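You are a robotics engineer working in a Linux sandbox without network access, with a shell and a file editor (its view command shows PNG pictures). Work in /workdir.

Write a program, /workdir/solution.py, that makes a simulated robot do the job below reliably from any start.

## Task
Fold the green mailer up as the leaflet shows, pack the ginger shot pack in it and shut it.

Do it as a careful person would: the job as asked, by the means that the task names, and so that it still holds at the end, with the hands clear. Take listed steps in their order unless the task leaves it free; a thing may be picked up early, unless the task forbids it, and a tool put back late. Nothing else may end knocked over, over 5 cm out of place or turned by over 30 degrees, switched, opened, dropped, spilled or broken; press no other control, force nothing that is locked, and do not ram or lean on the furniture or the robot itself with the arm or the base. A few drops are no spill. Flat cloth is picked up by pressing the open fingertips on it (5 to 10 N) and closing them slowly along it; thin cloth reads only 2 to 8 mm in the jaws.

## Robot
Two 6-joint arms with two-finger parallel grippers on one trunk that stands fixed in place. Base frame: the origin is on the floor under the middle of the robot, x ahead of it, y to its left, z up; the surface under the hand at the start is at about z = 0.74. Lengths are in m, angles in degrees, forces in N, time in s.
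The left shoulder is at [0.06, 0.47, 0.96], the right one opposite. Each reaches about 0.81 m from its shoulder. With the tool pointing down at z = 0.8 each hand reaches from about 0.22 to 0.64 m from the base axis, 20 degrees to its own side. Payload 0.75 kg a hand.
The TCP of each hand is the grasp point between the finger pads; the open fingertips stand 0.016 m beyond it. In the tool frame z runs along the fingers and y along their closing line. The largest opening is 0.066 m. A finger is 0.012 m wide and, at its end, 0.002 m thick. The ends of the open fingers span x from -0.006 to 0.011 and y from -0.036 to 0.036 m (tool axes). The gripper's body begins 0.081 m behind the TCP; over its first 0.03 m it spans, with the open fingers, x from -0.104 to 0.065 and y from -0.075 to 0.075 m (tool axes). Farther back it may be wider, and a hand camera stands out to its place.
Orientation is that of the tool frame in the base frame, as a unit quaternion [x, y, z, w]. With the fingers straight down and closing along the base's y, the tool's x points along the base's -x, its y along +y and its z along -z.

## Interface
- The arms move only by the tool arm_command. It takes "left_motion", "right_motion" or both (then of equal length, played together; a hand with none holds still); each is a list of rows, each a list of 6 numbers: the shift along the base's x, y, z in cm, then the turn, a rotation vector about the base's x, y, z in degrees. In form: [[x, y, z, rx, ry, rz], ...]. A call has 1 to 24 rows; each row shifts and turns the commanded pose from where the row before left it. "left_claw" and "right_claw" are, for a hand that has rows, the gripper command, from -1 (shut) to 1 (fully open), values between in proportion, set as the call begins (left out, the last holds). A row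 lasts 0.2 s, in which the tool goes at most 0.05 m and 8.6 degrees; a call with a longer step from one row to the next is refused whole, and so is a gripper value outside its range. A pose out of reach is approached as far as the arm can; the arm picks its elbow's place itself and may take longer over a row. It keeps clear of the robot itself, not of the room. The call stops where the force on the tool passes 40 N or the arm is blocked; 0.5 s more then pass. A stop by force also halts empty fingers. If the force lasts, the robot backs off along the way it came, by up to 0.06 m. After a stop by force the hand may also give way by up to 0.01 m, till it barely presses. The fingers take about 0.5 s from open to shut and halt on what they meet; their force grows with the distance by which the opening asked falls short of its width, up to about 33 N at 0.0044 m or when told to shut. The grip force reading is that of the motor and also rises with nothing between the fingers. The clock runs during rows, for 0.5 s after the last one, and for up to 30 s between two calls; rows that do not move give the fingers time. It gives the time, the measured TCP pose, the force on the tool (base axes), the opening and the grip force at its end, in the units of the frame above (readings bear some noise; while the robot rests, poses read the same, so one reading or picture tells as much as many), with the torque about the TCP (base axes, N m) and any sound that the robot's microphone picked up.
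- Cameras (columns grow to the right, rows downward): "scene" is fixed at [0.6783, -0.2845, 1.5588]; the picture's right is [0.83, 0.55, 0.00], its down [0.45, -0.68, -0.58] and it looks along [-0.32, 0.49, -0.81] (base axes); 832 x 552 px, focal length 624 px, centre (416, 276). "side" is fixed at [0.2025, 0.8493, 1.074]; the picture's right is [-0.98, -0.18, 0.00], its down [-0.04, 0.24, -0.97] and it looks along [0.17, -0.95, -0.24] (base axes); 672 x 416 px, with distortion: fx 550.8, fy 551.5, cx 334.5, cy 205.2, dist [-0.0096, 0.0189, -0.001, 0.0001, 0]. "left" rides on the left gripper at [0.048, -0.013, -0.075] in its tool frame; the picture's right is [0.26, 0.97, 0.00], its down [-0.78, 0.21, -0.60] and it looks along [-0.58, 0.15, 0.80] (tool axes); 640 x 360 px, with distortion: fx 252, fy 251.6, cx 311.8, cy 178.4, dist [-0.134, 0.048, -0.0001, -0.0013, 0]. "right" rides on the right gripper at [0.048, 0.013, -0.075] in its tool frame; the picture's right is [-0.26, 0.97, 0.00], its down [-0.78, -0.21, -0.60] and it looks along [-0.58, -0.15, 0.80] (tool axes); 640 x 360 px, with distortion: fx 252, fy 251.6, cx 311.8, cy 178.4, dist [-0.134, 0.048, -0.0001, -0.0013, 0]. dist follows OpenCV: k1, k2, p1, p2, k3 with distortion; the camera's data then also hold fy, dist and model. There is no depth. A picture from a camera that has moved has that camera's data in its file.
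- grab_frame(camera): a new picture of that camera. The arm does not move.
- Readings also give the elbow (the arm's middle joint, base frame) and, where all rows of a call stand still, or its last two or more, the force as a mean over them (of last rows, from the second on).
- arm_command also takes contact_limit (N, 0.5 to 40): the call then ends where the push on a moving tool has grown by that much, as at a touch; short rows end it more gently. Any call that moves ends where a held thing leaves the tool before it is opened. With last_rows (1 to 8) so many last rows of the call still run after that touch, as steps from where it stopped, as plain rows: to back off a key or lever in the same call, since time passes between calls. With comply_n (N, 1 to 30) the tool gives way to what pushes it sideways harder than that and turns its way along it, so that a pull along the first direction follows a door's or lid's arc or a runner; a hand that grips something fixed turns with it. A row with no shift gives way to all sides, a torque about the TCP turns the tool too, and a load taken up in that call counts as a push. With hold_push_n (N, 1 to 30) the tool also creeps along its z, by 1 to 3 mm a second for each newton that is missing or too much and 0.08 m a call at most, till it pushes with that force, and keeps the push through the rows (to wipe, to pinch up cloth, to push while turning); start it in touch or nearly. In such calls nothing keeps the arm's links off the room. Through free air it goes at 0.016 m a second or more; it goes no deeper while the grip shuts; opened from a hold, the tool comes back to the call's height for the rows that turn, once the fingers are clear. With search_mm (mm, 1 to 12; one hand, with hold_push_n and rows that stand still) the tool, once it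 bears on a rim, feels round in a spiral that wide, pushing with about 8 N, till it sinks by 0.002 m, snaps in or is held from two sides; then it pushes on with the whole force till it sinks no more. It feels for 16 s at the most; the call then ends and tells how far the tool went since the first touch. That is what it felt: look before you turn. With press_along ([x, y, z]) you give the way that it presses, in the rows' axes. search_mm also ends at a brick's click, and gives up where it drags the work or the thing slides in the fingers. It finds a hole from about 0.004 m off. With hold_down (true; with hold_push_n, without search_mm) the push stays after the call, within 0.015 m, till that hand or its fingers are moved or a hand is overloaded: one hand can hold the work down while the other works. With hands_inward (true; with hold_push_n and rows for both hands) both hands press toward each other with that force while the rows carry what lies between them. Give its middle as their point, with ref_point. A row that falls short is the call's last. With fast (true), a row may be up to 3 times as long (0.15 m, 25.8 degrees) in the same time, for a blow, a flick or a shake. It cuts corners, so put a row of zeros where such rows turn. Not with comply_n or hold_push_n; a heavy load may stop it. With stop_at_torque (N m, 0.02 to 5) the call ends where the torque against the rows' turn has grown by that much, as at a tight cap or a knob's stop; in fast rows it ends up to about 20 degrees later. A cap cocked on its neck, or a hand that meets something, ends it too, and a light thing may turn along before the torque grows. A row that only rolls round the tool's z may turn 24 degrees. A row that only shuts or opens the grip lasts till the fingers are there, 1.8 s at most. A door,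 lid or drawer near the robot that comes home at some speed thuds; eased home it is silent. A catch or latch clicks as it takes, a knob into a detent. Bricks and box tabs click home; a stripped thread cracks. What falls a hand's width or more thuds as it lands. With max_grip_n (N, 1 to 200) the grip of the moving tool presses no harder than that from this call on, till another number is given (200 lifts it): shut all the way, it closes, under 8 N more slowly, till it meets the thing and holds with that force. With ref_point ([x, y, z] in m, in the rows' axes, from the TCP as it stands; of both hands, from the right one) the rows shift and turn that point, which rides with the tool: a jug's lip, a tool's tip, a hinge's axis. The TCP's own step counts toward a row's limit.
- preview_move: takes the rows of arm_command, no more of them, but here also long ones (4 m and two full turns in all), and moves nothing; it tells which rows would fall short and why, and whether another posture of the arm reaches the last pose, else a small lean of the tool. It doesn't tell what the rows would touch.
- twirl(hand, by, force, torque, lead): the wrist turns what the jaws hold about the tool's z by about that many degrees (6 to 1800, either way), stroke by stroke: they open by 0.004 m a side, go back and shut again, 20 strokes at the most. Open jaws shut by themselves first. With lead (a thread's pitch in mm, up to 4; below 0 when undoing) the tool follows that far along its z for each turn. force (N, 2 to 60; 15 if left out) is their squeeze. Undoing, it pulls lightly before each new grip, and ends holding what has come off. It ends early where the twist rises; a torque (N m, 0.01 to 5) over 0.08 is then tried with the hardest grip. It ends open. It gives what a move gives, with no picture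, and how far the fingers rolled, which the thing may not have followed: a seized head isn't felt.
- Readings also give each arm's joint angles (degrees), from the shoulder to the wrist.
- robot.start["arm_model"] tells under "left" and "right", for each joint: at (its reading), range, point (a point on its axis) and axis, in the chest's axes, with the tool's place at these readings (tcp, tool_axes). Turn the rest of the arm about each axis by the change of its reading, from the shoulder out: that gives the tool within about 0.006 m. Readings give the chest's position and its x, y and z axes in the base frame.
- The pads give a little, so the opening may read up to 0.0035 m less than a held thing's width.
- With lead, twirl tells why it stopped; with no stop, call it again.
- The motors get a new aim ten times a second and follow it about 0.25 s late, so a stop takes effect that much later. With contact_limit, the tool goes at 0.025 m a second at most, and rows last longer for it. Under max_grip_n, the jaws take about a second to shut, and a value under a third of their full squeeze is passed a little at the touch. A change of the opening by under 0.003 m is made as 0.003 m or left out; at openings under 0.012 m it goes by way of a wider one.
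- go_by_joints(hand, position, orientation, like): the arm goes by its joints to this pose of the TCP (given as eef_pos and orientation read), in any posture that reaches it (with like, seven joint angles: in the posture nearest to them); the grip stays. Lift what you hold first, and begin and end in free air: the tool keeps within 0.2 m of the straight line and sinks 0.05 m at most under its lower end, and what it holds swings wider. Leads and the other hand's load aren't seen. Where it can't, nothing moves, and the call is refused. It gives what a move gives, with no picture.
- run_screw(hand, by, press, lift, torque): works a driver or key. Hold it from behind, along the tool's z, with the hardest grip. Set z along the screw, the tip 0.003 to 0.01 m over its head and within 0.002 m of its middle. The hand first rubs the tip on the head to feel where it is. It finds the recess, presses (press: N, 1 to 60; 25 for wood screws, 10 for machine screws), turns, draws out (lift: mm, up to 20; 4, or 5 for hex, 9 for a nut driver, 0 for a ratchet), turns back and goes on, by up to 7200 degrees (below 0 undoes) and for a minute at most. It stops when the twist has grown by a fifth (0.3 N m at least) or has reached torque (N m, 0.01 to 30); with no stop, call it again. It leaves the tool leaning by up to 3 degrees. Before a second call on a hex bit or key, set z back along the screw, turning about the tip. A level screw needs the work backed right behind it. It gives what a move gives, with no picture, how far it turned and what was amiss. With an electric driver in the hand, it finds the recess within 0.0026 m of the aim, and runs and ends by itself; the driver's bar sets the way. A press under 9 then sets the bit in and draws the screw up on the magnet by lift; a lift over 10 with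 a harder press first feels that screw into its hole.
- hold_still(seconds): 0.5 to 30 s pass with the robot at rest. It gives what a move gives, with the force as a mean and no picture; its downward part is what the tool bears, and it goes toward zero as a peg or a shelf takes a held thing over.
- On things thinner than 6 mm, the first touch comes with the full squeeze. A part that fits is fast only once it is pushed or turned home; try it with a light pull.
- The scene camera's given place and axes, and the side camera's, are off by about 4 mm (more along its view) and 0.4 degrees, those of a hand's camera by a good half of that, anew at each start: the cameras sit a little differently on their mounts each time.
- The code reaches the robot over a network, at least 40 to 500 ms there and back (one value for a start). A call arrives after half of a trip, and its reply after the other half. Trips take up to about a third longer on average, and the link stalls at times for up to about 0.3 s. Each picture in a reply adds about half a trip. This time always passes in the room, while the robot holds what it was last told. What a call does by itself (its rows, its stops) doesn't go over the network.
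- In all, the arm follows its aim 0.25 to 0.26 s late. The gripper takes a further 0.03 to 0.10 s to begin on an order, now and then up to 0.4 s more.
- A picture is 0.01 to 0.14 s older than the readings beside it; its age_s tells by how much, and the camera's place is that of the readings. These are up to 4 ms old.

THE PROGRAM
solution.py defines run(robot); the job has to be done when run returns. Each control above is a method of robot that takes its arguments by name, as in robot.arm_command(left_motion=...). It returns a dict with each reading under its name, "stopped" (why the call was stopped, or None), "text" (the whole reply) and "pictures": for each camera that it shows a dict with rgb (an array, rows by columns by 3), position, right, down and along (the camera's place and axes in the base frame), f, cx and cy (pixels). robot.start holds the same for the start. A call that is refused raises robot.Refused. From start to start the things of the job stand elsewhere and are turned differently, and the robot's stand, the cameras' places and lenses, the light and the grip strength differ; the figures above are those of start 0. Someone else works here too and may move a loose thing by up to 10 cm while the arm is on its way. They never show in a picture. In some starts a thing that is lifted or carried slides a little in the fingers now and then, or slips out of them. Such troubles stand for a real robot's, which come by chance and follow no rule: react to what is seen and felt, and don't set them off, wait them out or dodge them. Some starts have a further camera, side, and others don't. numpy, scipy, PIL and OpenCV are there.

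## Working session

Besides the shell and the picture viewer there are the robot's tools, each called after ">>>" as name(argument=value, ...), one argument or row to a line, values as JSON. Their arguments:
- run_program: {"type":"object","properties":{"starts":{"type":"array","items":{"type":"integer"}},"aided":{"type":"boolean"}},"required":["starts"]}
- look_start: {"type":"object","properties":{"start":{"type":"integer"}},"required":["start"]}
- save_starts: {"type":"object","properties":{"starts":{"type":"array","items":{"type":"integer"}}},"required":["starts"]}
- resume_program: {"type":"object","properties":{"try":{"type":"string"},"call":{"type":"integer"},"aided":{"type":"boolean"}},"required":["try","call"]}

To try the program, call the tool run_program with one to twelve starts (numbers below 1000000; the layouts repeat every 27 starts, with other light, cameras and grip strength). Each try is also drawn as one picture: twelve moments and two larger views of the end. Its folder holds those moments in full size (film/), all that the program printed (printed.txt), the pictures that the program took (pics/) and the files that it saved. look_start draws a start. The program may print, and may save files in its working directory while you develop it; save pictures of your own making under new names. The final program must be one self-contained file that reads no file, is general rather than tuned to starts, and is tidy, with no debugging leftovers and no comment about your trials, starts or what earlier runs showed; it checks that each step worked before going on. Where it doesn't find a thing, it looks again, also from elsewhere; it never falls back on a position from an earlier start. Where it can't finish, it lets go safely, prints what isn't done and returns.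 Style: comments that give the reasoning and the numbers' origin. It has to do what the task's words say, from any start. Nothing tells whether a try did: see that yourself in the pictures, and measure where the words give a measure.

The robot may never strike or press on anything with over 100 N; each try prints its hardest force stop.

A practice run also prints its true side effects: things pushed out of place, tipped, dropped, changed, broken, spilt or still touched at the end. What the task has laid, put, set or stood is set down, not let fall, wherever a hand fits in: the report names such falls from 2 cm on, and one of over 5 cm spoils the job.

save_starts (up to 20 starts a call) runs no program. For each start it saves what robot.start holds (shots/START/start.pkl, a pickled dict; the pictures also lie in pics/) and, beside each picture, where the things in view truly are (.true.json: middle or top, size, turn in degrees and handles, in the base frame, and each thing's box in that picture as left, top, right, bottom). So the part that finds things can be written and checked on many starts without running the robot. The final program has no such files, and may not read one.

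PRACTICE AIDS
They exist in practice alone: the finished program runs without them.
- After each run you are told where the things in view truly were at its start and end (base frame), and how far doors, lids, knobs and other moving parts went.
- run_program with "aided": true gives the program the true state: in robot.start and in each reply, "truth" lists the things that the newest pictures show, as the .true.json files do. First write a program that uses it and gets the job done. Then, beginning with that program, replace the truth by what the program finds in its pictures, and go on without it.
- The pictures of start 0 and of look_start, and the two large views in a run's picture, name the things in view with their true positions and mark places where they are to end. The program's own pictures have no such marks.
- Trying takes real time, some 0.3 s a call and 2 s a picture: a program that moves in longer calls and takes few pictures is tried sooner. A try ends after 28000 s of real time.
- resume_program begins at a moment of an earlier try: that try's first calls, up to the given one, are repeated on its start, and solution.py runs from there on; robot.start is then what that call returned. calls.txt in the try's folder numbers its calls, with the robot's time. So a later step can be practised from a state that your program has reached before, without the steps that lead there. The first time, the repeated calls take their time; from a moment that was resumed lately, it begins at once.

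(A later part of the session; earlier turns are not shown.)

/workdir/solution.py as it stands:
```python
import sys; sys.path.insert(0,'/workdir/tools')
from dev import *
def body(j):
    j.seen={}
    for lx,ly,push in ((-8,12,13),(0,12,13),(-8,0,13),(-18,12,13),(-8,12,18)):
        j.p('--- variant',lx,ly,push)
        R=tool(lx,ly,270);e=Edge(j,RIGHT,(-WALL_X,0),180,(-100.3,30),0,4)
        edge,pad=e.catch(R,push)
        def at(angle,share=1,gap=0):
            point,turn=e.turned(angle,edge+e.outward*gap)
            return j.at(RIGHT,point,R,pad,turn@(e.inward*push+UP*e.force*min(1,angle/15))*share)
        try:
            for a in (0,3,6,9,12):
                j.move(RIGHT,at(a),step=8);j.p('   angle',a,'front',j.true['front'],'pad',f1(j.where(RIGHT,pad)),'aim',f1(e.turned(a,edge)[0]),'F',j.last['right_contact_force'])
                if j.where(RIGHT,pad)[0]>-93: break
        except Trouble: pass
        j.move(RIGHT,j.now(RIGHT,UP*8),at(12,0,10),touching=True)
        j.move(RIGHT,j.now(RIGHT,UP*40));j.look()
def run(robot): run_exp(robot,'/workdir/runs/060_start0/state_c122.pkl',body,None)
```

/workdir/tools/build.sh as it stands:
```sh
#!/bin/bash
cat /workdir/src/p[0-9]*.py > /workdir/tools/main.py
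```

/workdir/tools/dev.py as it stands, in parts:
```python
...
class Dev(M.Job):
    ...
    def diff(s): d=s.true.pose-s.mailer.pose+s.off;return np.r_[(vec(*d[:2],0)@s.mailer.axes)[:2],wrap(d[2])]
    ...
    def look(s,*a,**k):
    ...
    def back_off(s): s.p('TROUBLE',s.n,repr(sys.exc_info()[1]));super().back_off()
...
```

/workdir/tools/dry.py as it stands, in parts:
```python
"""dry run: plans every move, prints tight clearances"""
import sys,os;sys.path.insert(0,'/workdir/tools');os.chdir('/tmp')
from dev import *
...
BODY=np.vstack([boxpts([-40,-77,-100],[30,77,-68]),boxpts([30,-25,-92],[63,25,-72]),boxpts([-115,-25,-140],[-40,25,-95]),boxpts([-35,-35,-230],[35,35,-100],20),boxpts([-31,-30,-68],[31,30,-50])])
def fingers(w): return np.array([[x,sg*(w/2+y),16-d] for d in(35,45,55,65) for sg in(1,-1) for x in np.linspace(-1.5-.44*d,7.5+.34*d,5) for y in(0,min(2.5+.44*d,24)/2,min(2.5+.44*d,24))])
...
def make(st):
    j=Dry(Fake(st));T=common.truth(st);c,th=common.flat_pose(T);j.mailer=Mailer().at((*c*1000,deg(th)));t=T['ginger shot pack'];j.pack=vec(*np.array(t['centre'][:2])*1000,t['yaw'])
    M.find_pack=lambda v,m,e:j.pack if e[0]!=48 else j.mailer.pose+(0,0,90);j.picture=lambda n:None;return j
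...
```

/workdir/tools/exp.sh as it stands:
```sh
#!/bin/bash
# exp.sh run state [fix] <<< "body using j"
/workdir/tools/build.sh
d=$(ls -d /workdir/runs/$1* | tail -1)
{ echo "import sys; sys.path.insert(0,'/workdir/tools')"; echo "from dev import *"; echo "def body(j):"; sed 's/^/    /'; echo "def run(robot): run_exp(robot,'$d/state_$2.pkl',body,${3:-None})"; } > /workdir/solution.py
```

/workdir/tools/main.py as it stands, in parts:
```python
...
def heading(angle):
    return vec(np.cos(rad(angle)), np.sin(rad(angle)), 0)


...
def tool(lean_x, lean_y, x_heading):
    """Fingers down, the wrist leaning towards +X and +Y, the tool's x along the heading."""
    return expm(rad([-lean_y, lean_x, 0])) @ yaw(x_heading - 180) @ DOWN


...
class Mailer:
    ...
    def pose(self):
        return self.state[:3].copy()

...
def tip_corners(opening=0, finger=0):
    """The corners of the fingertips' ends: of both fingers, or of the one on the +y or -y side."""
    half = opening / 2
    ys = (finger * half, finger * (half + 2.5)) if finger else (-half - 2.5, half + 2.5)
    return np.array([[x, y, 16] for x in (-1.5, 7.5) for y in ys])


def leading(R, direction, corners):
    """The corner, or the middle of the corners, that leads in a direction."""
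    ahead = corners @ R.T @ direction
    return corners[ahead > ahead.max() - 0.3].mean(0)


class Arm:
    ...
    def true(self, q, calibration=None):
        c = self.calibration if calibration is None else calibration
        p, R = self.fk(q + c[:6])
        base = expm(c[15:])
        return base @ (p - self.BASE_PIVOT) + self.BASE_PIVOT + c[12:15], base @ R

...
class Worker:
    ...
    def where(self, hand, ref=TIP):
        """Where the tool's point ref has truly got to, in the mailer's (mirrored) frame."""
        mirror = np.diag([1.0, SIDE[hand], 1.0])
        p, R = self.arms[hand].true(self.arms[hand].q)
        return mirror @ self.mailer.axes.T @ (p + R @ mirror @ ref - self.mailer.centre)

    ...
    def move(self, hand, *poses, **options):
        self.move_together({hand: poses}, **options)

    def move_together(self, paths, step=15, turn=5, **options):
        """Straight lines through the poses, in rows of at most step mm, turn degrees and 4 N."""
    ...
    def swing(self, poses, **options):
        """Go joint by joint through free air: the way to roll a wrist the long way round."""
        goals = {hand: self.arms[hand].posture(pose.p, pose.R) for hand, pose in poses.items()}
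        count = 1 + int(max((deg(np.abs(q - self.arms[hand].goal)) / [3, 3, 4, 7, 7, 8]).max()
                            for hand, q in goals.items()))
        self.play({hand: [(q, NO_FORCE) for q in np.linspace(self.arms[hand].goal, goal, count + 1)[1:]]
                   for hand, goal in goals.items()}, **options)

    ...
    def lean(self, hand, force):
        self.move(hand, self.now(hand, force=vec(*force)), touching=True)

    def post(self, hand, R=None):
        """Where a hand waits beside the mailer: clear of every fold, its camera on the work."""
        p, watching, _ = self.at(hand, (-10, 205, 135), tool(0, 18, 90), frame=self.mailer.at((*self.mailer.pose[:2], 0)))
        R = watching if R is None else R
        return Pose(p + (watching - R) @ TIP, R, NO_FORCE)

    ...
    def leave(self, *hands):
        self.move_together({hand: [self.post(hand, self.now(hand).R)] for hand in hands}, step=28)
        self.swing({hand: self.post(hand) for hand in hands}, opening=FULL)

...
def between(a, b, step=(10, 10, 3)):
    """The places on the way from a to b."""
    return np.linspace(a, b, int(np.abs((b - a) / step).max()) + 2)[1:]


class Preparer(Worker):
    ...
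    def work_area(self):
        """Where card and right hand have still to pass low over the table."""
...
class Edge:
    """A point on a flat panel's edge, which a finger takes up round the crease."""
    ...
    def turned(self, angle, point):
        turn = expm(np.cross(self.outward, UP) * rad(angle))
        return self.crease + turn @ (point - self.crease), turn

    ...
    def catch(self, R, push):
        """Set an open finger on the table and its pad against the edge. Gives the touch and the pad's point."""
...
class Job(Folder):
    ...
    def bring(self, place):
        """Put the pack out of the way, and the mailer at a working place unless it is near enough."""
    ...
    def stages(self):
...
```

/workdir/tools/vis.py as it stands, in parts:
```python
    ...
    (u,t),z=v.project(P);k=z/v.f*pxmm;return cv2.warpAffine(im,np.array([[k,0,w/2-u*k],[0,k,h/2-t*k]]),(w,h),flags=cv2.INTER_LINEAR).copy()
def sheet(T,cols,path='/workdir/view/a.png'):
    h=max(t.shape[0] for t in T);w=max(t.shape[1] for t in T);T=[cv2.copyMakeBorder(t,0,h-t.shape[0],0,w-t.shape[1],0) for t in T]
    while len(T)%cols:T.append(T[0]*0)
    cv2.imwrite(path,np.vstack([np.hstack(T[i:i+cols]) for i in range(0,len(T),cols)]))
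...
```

```bash
cd /workdir && grep -vE "catch:11(6[0-3]|59)" runs/061_start0/log.txt | grep -vE "^\. [0-9]+  r" | cut -c1-140
```

```text
--- variant -8 12 13
. 126 catch:1164 r(-80,31,6) e(-3,0,-0) w66/0 | -1,1,0
. 127 catch:1165 r(-67,32,6) e(1,2,0) w66/0 | -1,1,0
   angle 0 front -0.0 pad -99.3,31.8,1.5 aim -99.3,30.0,1.3 F [-16.4, -16.1, 5.2]
  129  r(-63,34,8) e(3,3,-0) w66/0 | 3,1,1 front=2
   angle 3 front 2.4 pad -96.0,33.5,3.3 aim -99.3,30.0,3.7 F [-9.5, -7.4, -2.9]
  130  r(-63,34,10) e(4,3,-1) w66/0 | 3,1,1
   angle 6 front 4.2 pad -95.6,33.5,4.9 aim -99.1,30.0,6.2 F [-10.7, -6.7, -3.3]
  131  r(-63,34,12) e(4,4,-1) w66/0 | 3,1,1 front=7
   angle 9 front 7.0 pad -95.3,33.8,7.2 aim -98.8,30.0,8.6 F [-10.9, -5.8, -4.1]
  132  r(-62,35,14) e(4,5,-1) w66/0 | 3,1,2 front=10
   angle 12 front 10.2 pad -94.2,34.6,9.9 aim -98.3,30.0,11.0 F [-10.6, -6.8, -4.0]
  133  r(-74,30,20) e(1,-0,2) w66/0 | 3,1,2 front=0
L 137  346,85,32 err -0.5,0.7,0.1 doubt 0.002
--- variant 0 12 13
. 141 catch:1164 r(-78,29,4) e(-2,-1,3) w65/0 | -1,1,0
  142 catch:1165 r(-56,38,5) e(11,8,4) w66/0 | -1,1,0
  143  r(-50,43,6) e(16,13,5) w66/0 | -1,1,0
L 148  346,85,32 err -0.3,0.6,0.0 doubt 0.002
--- variant -8 0 13
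. 152 catch:1164 r(-80,31,5) e(-3,1,-0) w66/0 | -1,1,-0
. 153 catch:1165 r(-67,32,5) e(1,2,-0) w66/0 | -1,1,0
   angle 0 front -0.0 pad -99.4,31.5,0.2 aim -99.5,30.0,0.3 F [-14.6, -15.1, 3.6]
   angle 3 front 1.4 pad -99.3,31.6,1.1 aim -99.5,30.0,2.8 F [-10.4, -8.6, -4.7]
  156  r(-67,32,8) e(0,2,-2) w66/0 | -0,1,0 front=4
   angle 6 front 4.5 pad -99.3,31.7,3.8 aim -99.4,30.0,5.3 F [-11.1, -7.2, -4.2]
  157  r(-66,32,10) e(0,2,-2) w66/0 | -0,1,0 front=7
   angle 9 front 6.8 pad -98.9,31.6,5.8 aim -99.1,30.0,7.7 F [-11.8, -8.8, -4.2]
  158  r(-66,32,12) e(0,2,-3) w66/0 | -0,0,0 front=9
   angle 12 front 9.0 pad -98.5,31.9,7.5 aim -98.7,30.0,10.1 F [-11.1, -8.2, -4.3]
  159  r(-75,29,18) e(1,-1,1) w66/0 | -0,0,0 front=0
L 163  346,85,32 err -0.4,0.6,0.0 doubt 0.002
--- variant -18 12 13
. 167 catch:1164 r(-81,31,12) e(-3,0,0) w66/0 | -1,1,0
. 168 catch:1165 r(-68,32,12) e(1,1,0) w66/0 | -1,1,0
   angle 0 front 0.0 pad -99.4,30.2,2.0 aim -99.6,30.0,1.7 F [-17.0, -17.7, 7.4]
   angle 3 front 0.5 pad -99.4,30.4,2.2 aim -99.5,30.0,4.2 F [-10.9, -7.2, -3.3]
  171  r(-68,32,14) e(0,1,-2) w66/0 | -0,0,0 front=4
   angle 6 front 3.5 pad -99.4,30.9,4.6 aim -99.3,30.0,6.6 F [-11.5, -8.4, -4.1]
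  172  r(-67,32,17) e(1,1,-2) w66/1 | 0,0,1 front=6
   angle 9 front 6.4 pad -98.7,31.3,6.9 aim -99.0,30.0,9.0 F [-12.0, -7.7, -4.4]
  173  r(-66,33,18) e(1,2,-3) w66/0 | 0,0,1 front=8
   angle 12 front 8.5 pad -97.9,31.8,8.7 aim -98.5,30.0,11.5 F [-12.2, -8.5, -4.4]
  174  r(-76,31,25) e(1,-0,1) w66/0 | 1,-0,1 front=0
L 178  348,85,33 err -0.1,0.3,0.0 doubt 0.002
--- variant -8 12 18
. 182 catch:1164 r(-80,30,6) e(-3,-0,0) w66/0 | -0,0,0
. 183 catch:1165 r(-66,33,6) e(1,2,0) w66/0 | -0,0,0
  184  r(-60,37,6) e(6,7,0) w66/0 | 5,-0,2
   angle 0 front 0.0 pad -92.8,36.5,1.4 aim -99.3,30.0,1.3 F [-12.6, -11.2, 1.7]
L 189  353,87,35 err -0.2,0.4,0.1 doubt 0.003
== end call 189 clock 357 real 138
```

```bash
cd /workdir && tools/exp.sh 060_start0 c122 <<'E'
j.seen={};j.verbose=0
for rep in range(3):
  for name,ly,push,catchpush,plan in (('asis',12,13,13,[[4.75,9.5]]),('slow',12,13,13,[[0],[2,4,6,8,10]]),('soft',12,9,9,[[4.75,9.5]]),('softslow',12,9,9,[[0],[2,4,6,8,10]]),('flat',0,13,13,[[4.75,9.5]])):
    R=tool(-8,ly,270);e=Edge(j,RIGHT,(-WALL_X,0),180,(-100.3,30),0,4)
    edge,pad=e.catch(R,catchpush);d0=j.diff()
    def at(angle,share=1,gap=0):
        point,turn=e.turned(angle,edge+e.outward*gap)
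        return j.at(RIGHT,point,R,pad,turn@(e.inward*push+UP*e.force*min(1,angle/15))*share)
    try:
        for p in plan: j.move(RIGHT,*map(at,p),step=8)
    except Trouble: pass
    j.p(name,'front',j.true['front'],'pad',f1(j.where(RIGHT,pad)),'slid',f1(j.diff()-d0),'F',j.last['right_contact_force'],'left',g(j.where(LEFT)))
    j.move(RIGHT,j.now(RIGHT,UP*8),at(12,0,10),touching=True)
    j.move(RIGHT,j.now(RIGHT,UP*40));j.look()
    j.lean(LEFT,(-6,0,-22))
E
```

```text
(no output)
```

>>> resume_program(
  try="060_start0",
  call=122,
  aided=true,
)

```text
start 0: the program ran to its end; ended at 537 s after 186 calls; force stops 0; side effects: gift is still touched; picture: runs/062_start0/film.png
truly, at the start (base frame, m): green mailer middle [0.283, 0.094, 0.741], turned -70.0 degrees; ginger shot pack middle [0.393, -0.127, 0.758], turned 5.0 degrees; green mailer inside top [0.287, 0.096, 0.743], turned -70.0 degrees; green mailer right inner wall middle [0.341, -0.062, 0.741], turned to 0.0 degrees (shut 90.0, open 0.0); green mailer right wall top middle [0.332, -0.037, 0.741], turned to 0.0 degrees (shut 90.0, open 0.0); green mailer right outer wall middle [0.322, -0.011, 0.741], turned to 0.0 degrees (shut 90.0, open 0.0); green mailer right front ear middle [0.25, -0.032, 0.741], turned to -0.0 degrees (shut 90.0, open 0.0); kale wad middle [0.381, -0.25, 0.764], turned -85.0 degrees; green mailer left lid wing middle [0.393, 0.236, 0.741], turned to 0.0 degrees (shut 90.0, open 0.0); green mailer right back ear middle [0.391, 0.02, 0.741], turned to 0.0 degrees (shut 90.0, open 0.0); pineapple cube middle [0.31, -0.275, 0.764], turned -111.0 degrees; green mailer tuck flap middle [0.492, 0.172, 0.741], turned to 0.0 degrees (shut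 90.0, open 0.0); green mailer lid middle [0.425, 0.147, 0.741], turned to -0.0 degrees (shut 90.0, open 0.0); green mailer left back ear middle [0.316, 0.221, 0.741], turned to 0.0 degrees (shut 90.0, open 0.0); kale wad middle [0.377, -0.307, 0.764], turned -98.0 degrees; green mailer back wall middle [0.355, 0.121, 0.741], turned to -0.0 degrees (shut 90.0, open 0.0)
truly, at the end (base frame, m): green mailer middle [0.351, 0.096, 0.741], turned -50.0 degrees; ginger shot pack middle [0.285, -0.148, 0.758], turned -30.0 degrees; green mailer inside top [0.354, 0.099, 0.743], turned -50.0 degrees; green mailer back wall middle [0.41, 0.145, 0.742], turned to 0.0 degrees (shut 90.0, open 0.0); green mailer front wall middle [0.292, 0.047, 0.741], turned to 0.0 degrees (shut 90.0, open 0.0); green mailer right front ear middle [0.362, -0.035, 0.742], turned to 0.0 degrees (shut 90.0, open 0.0); green mailer right outer wall middle [0.423, 0.01, 0.742], turned to 0.0 degrees (shut 90.0, open 0.0); green mailer left outer wall middle [0.279, 0.182, 0.742], turned to 0.3 degrees (shut 90.0, open 0.0); green mailer right back ear middle [0.477, 0.062, 0.742], turned to 0.0 degrees (shut 90.0, open 0.0); green mailer left back ear middle [0.34, 0.227, 0.742], turned to 0.1 degrees (shut 90.0, open 0.0); green mailer lid middle [0.467, 0.193, 0.742], turned to -0.0 degrees (shut 90.0, open 0.0); green mailer right wall top middle [0.44, -0.011, 0.742], turned to -0.0 degrees (shut 90.0, open 0.0); green mailer left front ear middle [0.224, 0.13, 0.742], turned to 0.0 degrees (shut 90.0, open 0.0); green mailer left wall top middle [0.261, 0.203, 0.742], turned to 0.0 degrees (shut 90.0, open 0.0); green mailer right lid wing middle [0.528, 0.122, 0.742], turned to 0.0 degrees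 (shut 90.0, open 0.0); green mailer right inner wall middle [0.458, -0.032, 0.742], turned to 0.0 degrees (shut 90.0, open 0.0)
truly, parts that move: green mailer right inner wall turns from 90 (shut) to 0 (open) degrees: 0 at the start, 0 to 0 on the way, 0 at the end; green mailer right wall top turns from 90 (shut) to 0 (open) degrees: 0 at the start, 0 to 0 on the way, -0 at the end; green mailer right outer wall turns from 90 (shut) to 0 (open) degrees: 0 at the start, 0 to 0 on the way, 0 at the end; green mailer right front ear turns from 90 (shut) to 0 (open) degrees: -0 at the start, -0 to -0 on the way, 0 at the end; green mailer left lid wing turns from 90 (shut) to 0 (open) degrees: 0 at the start, 0 to 0 on the way, 0 at the end; green mailer right back ear turns from 90 (shut) to 0 (open) degrees: 0 at the start, 0 to 0 on the way, 0 at the end; green mailer tuck flap turns from 90 (shut) to 0 (open) degrees: 0 at the start, 0 to 0 on the way, 0 at the end; green mailer lid turns from 90 (shut) to 0 (open) degrees: -0 at the start, -0 to -0 on the way, -0 at the end
```

```bash
cd /workdir && grep -v "^L" runs/062_start0/log.txt | cut -c1-140
```

```text
asis front 0.1 pad -79.3,39.9,21.0 slid 1.8,-0.2,0.9 F [0.9, -1.4, -2.3] left 24,-10,5
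slow front 8.4 pad -94.1,34.6,8.6 slid 4.3,-0.5,1.5 F [-10.4, -7.3, -4.5] left 22,-10,5
soft front 5.8 pad -99.4,31.5,6.1 slid 0.1,-0.1,0.1 F [-10.0, -7.3, -4.8] left 18,-10,5
softslow front 6.2 pad -99.3,30.8,6.2 slid 0.2,-0.1,0.1 F [-10.2, -7.6, -4.4] left 18,-10,5
flat front 4.3 pad -99.3,31.6,3.4 slid 0.1,-0.1,0.0 F [-11.4, -9.0, -4.5] left 18,-10,5
asis front 9.2 pad -93.6,33.8,9.9 slid 4.2,-0.7,1.9 F [-8.6, -6.5, -4.5] left 18,-10,5
slow front 7.9 pad -94.7,35.7,8.5 slid 3.3,-0.1,1.4 F [-10.1, -6.2, -3.9] left 15,-10,5
soft front 7.1 pad -99.5,32.6,7.2 slid 0.0,0.0,0.0 F [-8.9, -6.6, -5.2] left 11,-10,5
softslow front 7.1 pad -99.3,31.4,7.2 slid 0.1,-0.2,0.1 F [-9.0, -6.1, -5.5] left 11,-10,5
flat front 5.7 pad -98.9,31.7,4.8 slid 0.2,-0.1,0.2 F [-10.8, -9.3, -3.5] left 11,-10,5
asis front 0.1 pad -84.0,38.2,20.1 slid 3.4,-0.3,1.7 F [0.9, -1.0, -1.5] left 11,-9,5
slow front 7.5 pad -98.5,32.4,7.4 slid 0.4,-0.2,0.2 F [-8.0, -5.9, -3.4] left 8,-9,5
soft front 7.0 pad -99.5,31.1,7.2 slid 0.1,-0.1,0.1 F [-7.9, -7.1, -4.0] left 7,-9,5
softslow front 7.0 pad -99.3,31.1,7.1 slid 0.2,-0.1,0.0 F [-9.5, -7.5, -3.4] left 7,-9,5
flat front 7.7 pad -97.5,32.2,7.1 slid 1.3,0.0,0.5 F [-8.3, -5.3, -4.4] left 7,-9,6
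== end call 308 clock 536 real 396
```

```bash
cd /workdir && for s in 7 0 2 11; do echo "--- $s"; grep -E "drag_blank:11(07|11|12|13)" runs/060_start$s/log.txt | cut -c1-140; done; sed -n '/def drag_blank/,/def get_ready/p' tools/main.py | grep -n "" | sed -n '28,45p'
```

```text
--- 7
. 41 drag_blank:1107 l(1,116,4) e(-3,-0,1) w0/23 r(78,105,3) e(-1,2,-0) w0/23 | 1,0,-0
  43 drag_blank:1113 l(6,113,71) e(2,1,0) w0/23 r(83,108,71) e(2,2,0) w0/24 | -20,-2,-14
. 54 drag_blank:1107 l(3,114,4) e(-2,-0,1) w0/22 r(3,163,3) e(-1,2,-0) w0/23 | 1,0,-0
  56 drag_blank:1113 l(3,111,72) e(1,-0,1) w0/21 r(4,168,70) e(-0,3,-0) w0/23 | -45,9,-25
. 67 drag_blank:1107 l(2,114,4) e(-2,1,1) w0/23 r(3,165,3) e(-2,2,-1) w0/23 | 1,0,-0
  69 drag_blank:1113 l(3,111,72) e(1,0,1) w0/24 r(5,166,72) e(1,1,2) w0/23 | -23,4,-13
. 80 drag_blank:1107 l(2,112,4) e(-1,1,1) w0/23 r(2,165,2) e(-3,1,-1) w0/24 | 0,0,-0
  82 drag_blank:1113 l(3,111,68) e(1,-0,-2) w0/23 r(7,166,72) e(2,1,2) w0/24 | -15,1,-9
. 93 drag_blank:1107 l(2,113,4) e(-1,1,1) w0/22 r(3,165,2) e(-2,0,-1) w0/23 | 1,0,-0
  95 drag_blank:1113 l(1,111,72) e(-1,1,2) w0/22 r(6,167,71) e(1,2,1) w0/24 | -11,2,-6
--- 0
. 57 drag_blank:1107 l(77,106,3) e(-2,1,-0) w0/26 r(2,165,4) e(-1,1,1) w0/26 | 0,0,-0
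  59 drag_blank:1113 l(82,106,71) e(3,2,1) w0/26 r(5,168,72) e(1,3,1) w0/26 | -5,9,-5
. 211 drag_blank:1107 l(1,115,2) e(-1,3,-1) w0/25 r(3,113,5) e(-1,-0,0) w0/24 | -0,0,-0
  213 drag_blank:1113 l(2,110,71) e(0,-1,0) w0/25 r(4,111,71) e(-0,-2,-0) w0/24 | 0,-0,-0
--- 2
. 70 drag_blank:1107 l(-1,114,3) e(-4,2,-0) w0/18 r(0,111,6) e(-2,-2,0) w0/17 | -0,0,-0
  72 drag_blank:1113 l(0,110,72) e(-2,-1,1) w0/17 r(5,117,73) e(0,3,0) w0/17 | 10,3,-3
. 159 drag_blank:1107 l(1,113,2) e(-1,2,-1) w0/16 r(2,111,5) e(-2,-2,1) w0/18 | 1,0,0
  161 drag_blank:1113 l(1,109,72) e(-1,-1,2) w0/17 r(9,112,76) e(4,-1,4) w0/18 | 2,-1,1
--- 11
. 42 drag_blank:1107 l(2,113,3) e(-0,2,-1) w0/25 r(2,112,5) e(-1,-0,0) w0/25 | -0,-0,-0
  44 drag_blank:1113 l(2,108,73) e(0,-2,3) w0/25 r(7,115,78) e(3,2,6) w0/25 | 8,1,-4
. 131 drag_blank:1107 l(1,114,2) e(-0,3,-1) w0/26 r(2,113,5) e(-2,-0,1) w0/26 | -0,0,-0
  133 drag_blank:1113 l(3,112,70) e(1,1,-0) w0/26 r(6,111,72) e(1,-2,0) w0/26 | 2,1,-1
. 177 drag_blank:1107 l(1,114,2) e(-1,3,-1) w0/26 r(3,112,5) e(-1,-1,1) w0/26 | 0,0,-0
  179 drag_blank:1113 l(3,113,70) e(1,2,-1) w0/26 r(4,112,71) e(-0,-1,-0) w0/26 | -0,-0,-1
28:            return {hand: [press(hand, *chosen[hand], pose, z, force)] for hand in SIDE}
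29:
30:        self.swing({hand: poses[0] for hand, poses in both(start, 70).items()}, opening=0)
31:        self.look()
32:        if norm(self.mailer.pose - start) < 6:
33:            self.move_together(both(start, 18))
34:            self.move_together(both(start, 7), step=6)
35:            self.move_together(both(start, 3, push), step=3)
36:            paths = {hand: [press(hand, *chosen[hand], pose, 3, push) for pose in way] for hand in SIDE}
37:            # The table's friction, about 0.35 of the push, is asked for too.
38:            self.move_together({hand: [b._replace(force=b.force + (b.p - a.p) / max(norm(b.p - a.p), 2) * push * 0.35)
39:                                       for a, b in zip(path, path[1:])] for hand, path in paths.items()})
40:            self.mailer = self.mailer.at(goal)
41:            self.move_together({hand: both(goal, 13)[hand] + both(goal, 70)[hand] for hand in SIDE})
42:        self.swing({hand: self.post(hand) for hand in SIDE}, opening=FULL)
43:        self.look(shift=10)
44:
45:    def get_ready(self):
```

```bash
cd /workdir && for s in 7 0 2 11; do echo "--- $s"; grep -E "drag_blank:1110" runs/060_start$s/log.txt | cut -c1-140 | head -5; done; grep -E "drag_blank" runs/053*/log.txt | cut -c1-140
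```

```text
--- 7
  42 drag_blank:1110 l(-52,154,4) e(3,1,1) w0/24 r(152,-43,2) e(1,5,-1) w0/24 | 9,53,29
  55 drag_blank:1110 l(-19,124,5) e(2,2,1) w0/21 r(165,83,-1) e(-4,5,-5) w0/24 | 15,16,17
  68 drag_blank:1110 l(-0,115,4) e(-1,2,1) w0/24 r(116,139,-1) e(-3,2,-4) w0/23 | 23,5,12
  81 drag_blank:1110 l(2,111,4) e(1,1,1) w0/24 r(63,160,2) e(-3,2,-2) w0/23 | 9,-1,4
  94 drag_blank:1110 l(2,112,4) e(1,1,1) w0/21 r(41,163,2) e(-4,2,-2) w0/23 | 6,0,3
--- 0
  58 drag_blank:1110 l(105,95,3) e(1,2,-0) w0/26 r(101,190,4) e(-0,3,1) w0/26 | 48,-21,10
  212 drag_blank:1110 l(-10,121,3) e(2,1,-1) w0/25 r(-10,106,5) e(1,2,1) w0/24 | -12,6,-0
--- 2
  71 drag_blank:1110 l(-70,-10,3) e(-3,1,0) w0/17 r(-10,228,6) e(-1,1,0) w0/17 | -32,-110,12
  160 drag_blank:1110 l(-18,117,2) e(0,2,-1) w0/17 r(-10,109,5) e(2,0,1) w0/18 | -13,2,1
--- 11
  43 drag_blank:1110 l(-62,72,3) e(-2,1,-0) w0/25 r(-13,149,5) e(-1,0,1) w0/26 | -29,-33,8
  132 drag_blank:1110 l(-16,117,3) e(2,2,-1) w0/26 r(-6,111,5) e(1,1,1) w0/26 | -11,3,2
  178 drag_blank:1110 l(-8,122,3) e(0,2,-1) w0/26 r(-11,105,5) e(-0,0,1) w0/26 | -11,7,-1
  35 drag_blank:1050 l(5,111,70) e(1,-2,-1) w0/22 r(4,115,70) e(-0,2,-0) w0/23 | -0,0,0
L 38 drag_blank:1051 359,58,-3 err -0.2,-0.2,0.1 doubt 0.003
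. 39 drag_blank:1053 l(3,113,19) e(-1,0,1) w0/22 r(3,114,17) e(-1,1,-1) w0/23 | -0,-0,0
. 40 drag_blank:1054 l(2,114,6) e(-2,1,-1) w0/23 r(3,113,6) e(-1,0,-1) w0/23 | -0,-0,0
. 41 drag_blank:1055 l(3,114,4) e(-1,1,1) w0/23 r(2,114,4) e(-1,1,0) w0/23 | -0,-0,0
  42 drag_blank:1058 l(-74,112,4) e(2,1,1) w0/22 r(64,70,4) e(-0,3,1) w0/22 | -10,18,32
  43 drag_blank:1061 l(1,111,71) e(-1,0,1) w0/22 r(6,116,75) e(2,1,5) w0/23 | -5,-1,-5
. 44 drag_blank:1062 l(111,173,135) e(1,-1,-0) w66/0 r(-124,162,136) e(1,-0,1) w66/0 | -5,-1,-5
L 47 drag_blank:1063 347,76,30 err 0.3,0.7,0.0 doubt 0.006
```

```bash
cd /workdir && tools/exp.sh 060_start7 c47 <<'E'
j.seen={};j.verbose=0
sign=1
for name,lean,ld,hd,op,push in (('asis5',5,110,150,0,13),('asis16',16,110,150,0,13),('upright',0,110,110,0,13),('alongx16',16,110,110,0,13),('alongx-16',16,110,290,0,13),('open alongx',10,110,110,12,13),('cross25',25,110,200,0,13),('alongx16 soft',16,110,110,0,6),('alongx16 hard',16,110,110,0,20),('alongx35',35,110,110,0,13)):
    start=j.mailer.pose;goal=start+vec(40*sign,0,0);sign=-sign
    def press(hand,pose,z,force=0):
        R=yaw(-pose[2]*SIDE[hand])@tool(*heading(ld)[:2]*lean,hd)
        return j.at(hand,(20,115,z),R,leading(R,-UP,tip_corners(op)),-UP*force,j.mailer.at(pose))
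    def both(pose,z,force=0): return {h:[press(h,pose,z,force)] for h in SIDE}
    try:
        j.swing({h:p[0] for h,p in both(start,70).items()},opening=op)
        j.move_together(both(start,18));j.move_together(both(start,7),step=6);j.move_together(both(start,3,push),step=3)
        way=[start,*between(start,goal)];paths={h:[press(h,p,3,push) for p in way] for h in SIDE};t0=j.true.pose;w0={h:j.where(h) for h in SIDE}
        j.move_together({h:[b._replace(force=b.force+(b.p-a.p)/max(norm(b.p-a.p),2)*push*.35) for a,b in zip(p,p[1:])] for h,p in paths.items()})
        j.p(name,'card',f1(j.true.pose-t0),'hands',*[f1(j.where(h)-w0[h]) for h in SIDE],*[j.last[h+'_contact_force'] for h in SIDE])
        j.mailer=j.mailer.at(goal);j.move_together({h:both(goal,13)[h]+both(goal,70)[h] for h in SIDE})
    except Trouble as t: j.p(name,t);j.back_off()
    j.swing({h:j.post(h) for h in SIDE},opening=FULL);j.look(shift=12)
E
```

```text
(no output)
```

>>> resume_program(
  try="060_start7",
  call=47,
  aided=true,
)

```text
start 7: the program ran to its end; ended at 265 s after 102 calls; force stops 0; side effects: none; picture: runs/063_start7/film.png
truly, at the start (base frame, m): green mailer middle [0.267, 0.012, 0.741], turned -127.0 degrees; ginger shot pack middle [0.409, -0.276, 0.758], turned 163.0 degrees; green mailer inside top [0.271, 0.009, 0.743], turned -127.0 degrees; green mailer left back ear middle [0.393, 0.051, 0.741], turned to 0.0 degrees (shut 90.0, open 0.0); green mailer left outer wall middle [0.336, 0.101, 0.741], turned to -0.0 degrees (shut 90.0, open 0.0); green mailer left wall top middle [0.353, 0.123, 0.741], turned to 0.0 degrees (shut 90.0, open 0.0); green mailer left inner wall middle [0.369, 0.144, 0.741], turned to 0.0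 degrees (shut 90.0, open 0.0); green mailer back wall middle [0.328, -0.035, 0.741], turned to -0.0 degrees (shut 90.0, open 0.0); kale wad middle [0.381, -0.4, 0.764], turned -85.0 degrees; green mailer left lid wing middle [0.446, -0.006, 0.741], turned to 0.0 degrees (shut 90.0, open 0.0); green mailer left front ear middle [0.273, 0.143, 0.741], turned to -0.0 degrees (shut 90.0, open 0.0); green mailer lid middle [0.388, -0.08, 0.741], turned to -0.0 degrees (shut 90.0, open 0.0); pineapple cube middle [0.31, -0.425, 0.764], turned -111.0 degrees; green mailer front wall middle [0.207, 0.058, 0.741], turned to 0.0 degrees (shut 90.0, open 0.0); kale wad middle [0.377, -0.457, 0.764], turned -98.0 degrees; green mailer right lid wing middle [0.332, -0.156, 0.741], turned to 0.0 degrees (shut 90.0, open 0.0)
truly, at the end (base frame, m): green mailer middle [0.318, 0.047, 0.742], turned -97.0 degrees; ginger shot pack middle [0.409, -0.276, 0.758], turned 163.0 degrees; green mailer inside top [0.322, 0.046, 0.743], turned -97.0 degrees; green mailer right inner wall middle [0.297, -0.119, 0.742], turned to -0.0 degrees (shut 90.0, open 0.0); green mailer left inner wall middle [0.338, 0.212, 0.742], turned to -0.0 degrees (shut 90.0, open 0.0); green mailer right wall top middle [0.3, -0.092, 0.742], turned to 0.2 degrees (shut 90.0, open 0.0); green mailer left wall top middle [0.335, 0.186, 0.742], turned to 0.3 degrees (shut 90.0, open 0.0); green mailer left outer wall middle [0.332, 0.158, 0.741], turned to -0.0 degrees (shut 90.0, open 0.0); green mailer right outer wall middle [0.304, -0.065, 0.742], turned to -0.0 degrees (shut 90.0, open 0.0); green mailer left front ear middle [0.256, 0.163, 0.742], turned to 0.0 degrees (shut 90.0, open 0.0); green mailer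 right back ear middle [0.379, -0.069, 0.742], turned to 0.0 degrees (shut 90.0, open 0.0); green mailer right front ear middle [0.23, -0.05, 0.742], turned to 0.0 degrees (shut 90.0, open 0.0); green mailer left back ear middle [0.406, 0.144, 0.742], turned to 0.0 degrees (shut 90.0, open 0.0); green mailer right lid wing middle [0.457, -0.066, 0.742], turned to 0.0 degrees (shut 90.0, open 0.0); green mailer front wall middle [0.242, 0.056, 0.742], turned to 0.0 degrees (shut 90.0, open 0.0); green mailer left lid wing middle [0.481, 0.121, 0.742], turned to 0.0 degrees (shut 90.0, open 0.0)
truly, parts that move: green mailer left back ear turns from 90 (shut) to 0 (open) degrees: 0 at the start, 0 to 0 on the way, 0 at the end; green mailer left outer wall turns from 90 (shut) to 0 (open) degrees: -0 at the start, -0 to -0 on the way, -0 at the end; green mailer left wall top turns from 90 (shut) to 0 (open) degrees: 0 at the start, 0 to 0.3 on the way, 0.3 at the end; green mailer left inner wall turns from 90 (shut) to 0 (open) degrees: 0 at the start, 0 to 0 on the way, -0 at the end; green mailer back wall turns from 90 (shut) to 0 (open) degrees: -0 at the start, -0 to -0 on the way, 0 at the end; green mailer left lid wing turns from 90 (shut) to 0 (open) degrees: 0 at the start, 0 to 0 on the way, 0 at the end; green mailer left front ear turns from 90 (shut) to 0 (open) degrees: -0 at the start, -0 to -0 on the way, 0 at the end; green mailer lid turns from 90 (shut) to 0 (open) degrees: -0 at the start, -0 to -0 on the way, 0 at the end
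```

```bash
cd /workdir && grep -v "^L" runs/063_start7/log.txt | cut -c1-140
```

```text
asis5 card 36.4,0.9,0.1 hands 41.2,9.8,-0.1 41.9,-3.2,-0.0 [-6.5, 2.6, 10.6] [-6.5, -4.5, 8.3]
asis16 card -33.2,1.0,-0.2 hands -37.4,-3.0,0.1 -38.3,5.6,0.5 [7.2, -2.3, 9.0] [6.9, 3.1, 9.7]
upright card 38.5,-0.3,-0.2 hands 39.5,5.8,0.0 44.1,-2.9,-0.2 [-7.1, 2.5, 11.1] [-6.6, -4.9, 8.1]
alongx16 card -33.1,-0.9,0.5 hands -38.0,-5.8,0.1 -36.2,7.6,0.4 [6.9, -1.6, 9.9] [8.1, 1.8, 11.1]
alongx-16 card 35.0,-0.6,0.0 hands 39.9,6.3,0.2 42.4,-2.3,-0.2 [-5.5, 1.6, 9.5] [-4.7, -4.3, 7.7]
open alongx card -32.4,0.2,0.2 hands -37.9,-5.2,0.1 -37.3,5.1,0.7 [8.3, -2.2, 10.9] [7.8, 3.2, 11.2]
cross25 card 36.8,0.0,-0.0 hands 40.6,9.0,-0.0 42.2,-1.9,-0.3 [-5.7, 1.9, 7.5] [-6.2, -2.8, 7.1]
alongx16 soft card -27.4,-0.8,0.2 hands -36.8,-5.9,0.5 -35.0,4.8,0.5 [5.5, -1.3, 4.0] [5.7, 2.5, 3.1]
alongx16 hard card 36.7,-0.5,0.2 hands 38.6,6.9,-0.1 40.8,-2.4,-0.4 [-9.8, 3.2, 18.4] [-10.1, -3.7, 15.8]
alongx35 card -32.5,-0.0,0.1 hands -37.1,-3.0,-0.0 -38.3,7.3,0.1 [6.3, -0.4, 7.8] [6.1, 0.6, 7.4]
== end call 149 clock 264 real 160
```

```bash
cd /workdir && sed -n '/^== 2 /,/^== 3 /p' runs/060_start7/log.txt | grep -E "lift:|^L" | cut -c1-120; cat > /tmp/t10.py <<'E'
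import sys;sys.path.insert(0,'/workdir/tools')
from dry import *
LOW=[]
class D2(Dry):
    def p(s,*a): pass
    def play(s,paths,opening=None,**k):
        for h in paths:
            a=s.arms[h];w=a.opening if opening is None else opening
            for q,_ in paths[h]:
                p,R=a.true(q);P=np.vstack([BODY,fingers(w),tip_corners(w)])@R.T+p;LOW.append((s.stage,P[P[:,2]<740+48]))
        super().play(paths,opening,**k)
import dry;dry.Dry=D2
j=make(26);j.for_walls=vec(350,80,35);j.mailer=j.mailer.at(j.for_walls);j.swing({h:j.post(h) for h in SIDE});j.pack=vec(545,-220,90)
im=np.full((700,700,3),255,np.uint8);px=lambda P:np.c_[350-P[:,1],700-(P[:,0]-100)].astype(int)
area=j.work_area().data
for u in px(area): cv2.circle(im,tuple(u.tolist()),2,(150,220,150),-1)
for i,(what,place,step,done,_) in enumerate(j.stages()[1:8]):
    j.stage=i;j.bring(place);step();j.leave(LEFT,RIGHT)
cols=[(255,0,0),(255,128,0),(128,128,0),(0,128,255),(0,0,255),(255,0,255),(0,0,0)]
for i,P in LOW:
    if i!='':
        for u in px(P): im[u[1],u[0]]=cols[i]
for y in range(-300,301,100): cv2.line(im,(350-y,0),(350-y,700),(200,200,200));cv2.putText(im,str(y),(352-y,12),0,.4,0)
for x in range(200,701,100): cv2.line(im,(0,800-x),(700,800-x),(200,200,200));cv2.putText(im,str(x),(2,798-x),0,.4,0)
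cv2.imwrite('/workdir/view/a.png',im)
E
python3 /tmp/t10.py
```

```text
L 224 hold_down:1227 346,75,31 err -0.2,-1.2,0.3 doubt 0.004 Lfe=1/-3
L 230 start_back:1272 346,75,31 err -0.2,-1.2,0.3 doubt 0.004 Lfe=1/-3
  236 lift:1175 l(136,71,66) e(-7,-4,-1) w66/0 | -2,-1,1
. 237 lift:1176 l(171,74,26) e(1,-0,-1) w66/0 | -2,-1,1
L 241 raise_edge:1243 345,73,31 err -0.5,-0.5,0.3 doubt 0.003 back=0/0 Lfe=1/-3
  247 lift:1175 l(142,75,65) e(-2,1,-2) w66/1 | -2,-1,0 back=19 lid=14 Lwing=8
  248 lift:1176 l(171,74,26) e(1,-0,-1) w66/0 | -2,-1,0 back=3 lid=-1 Lwing=0
L 252 raise_edge:1243 344,72,31 err -0.5,-0.3,0.3 doubt 0.003 back=3/3 Lfe=0/-3
L 265 stand_by:1709 343,70,31 err -0.4,-0.0,0.0 doubt 0.006 back=37/36 Lfe=0/-3
   push_ear:1359 l minx 187
   push_ear:1360 l wrist 14
   push_ear:1359 r minx 186
   roll_side:1468 r hands 20
   roll_side:1468 l hands 20
```

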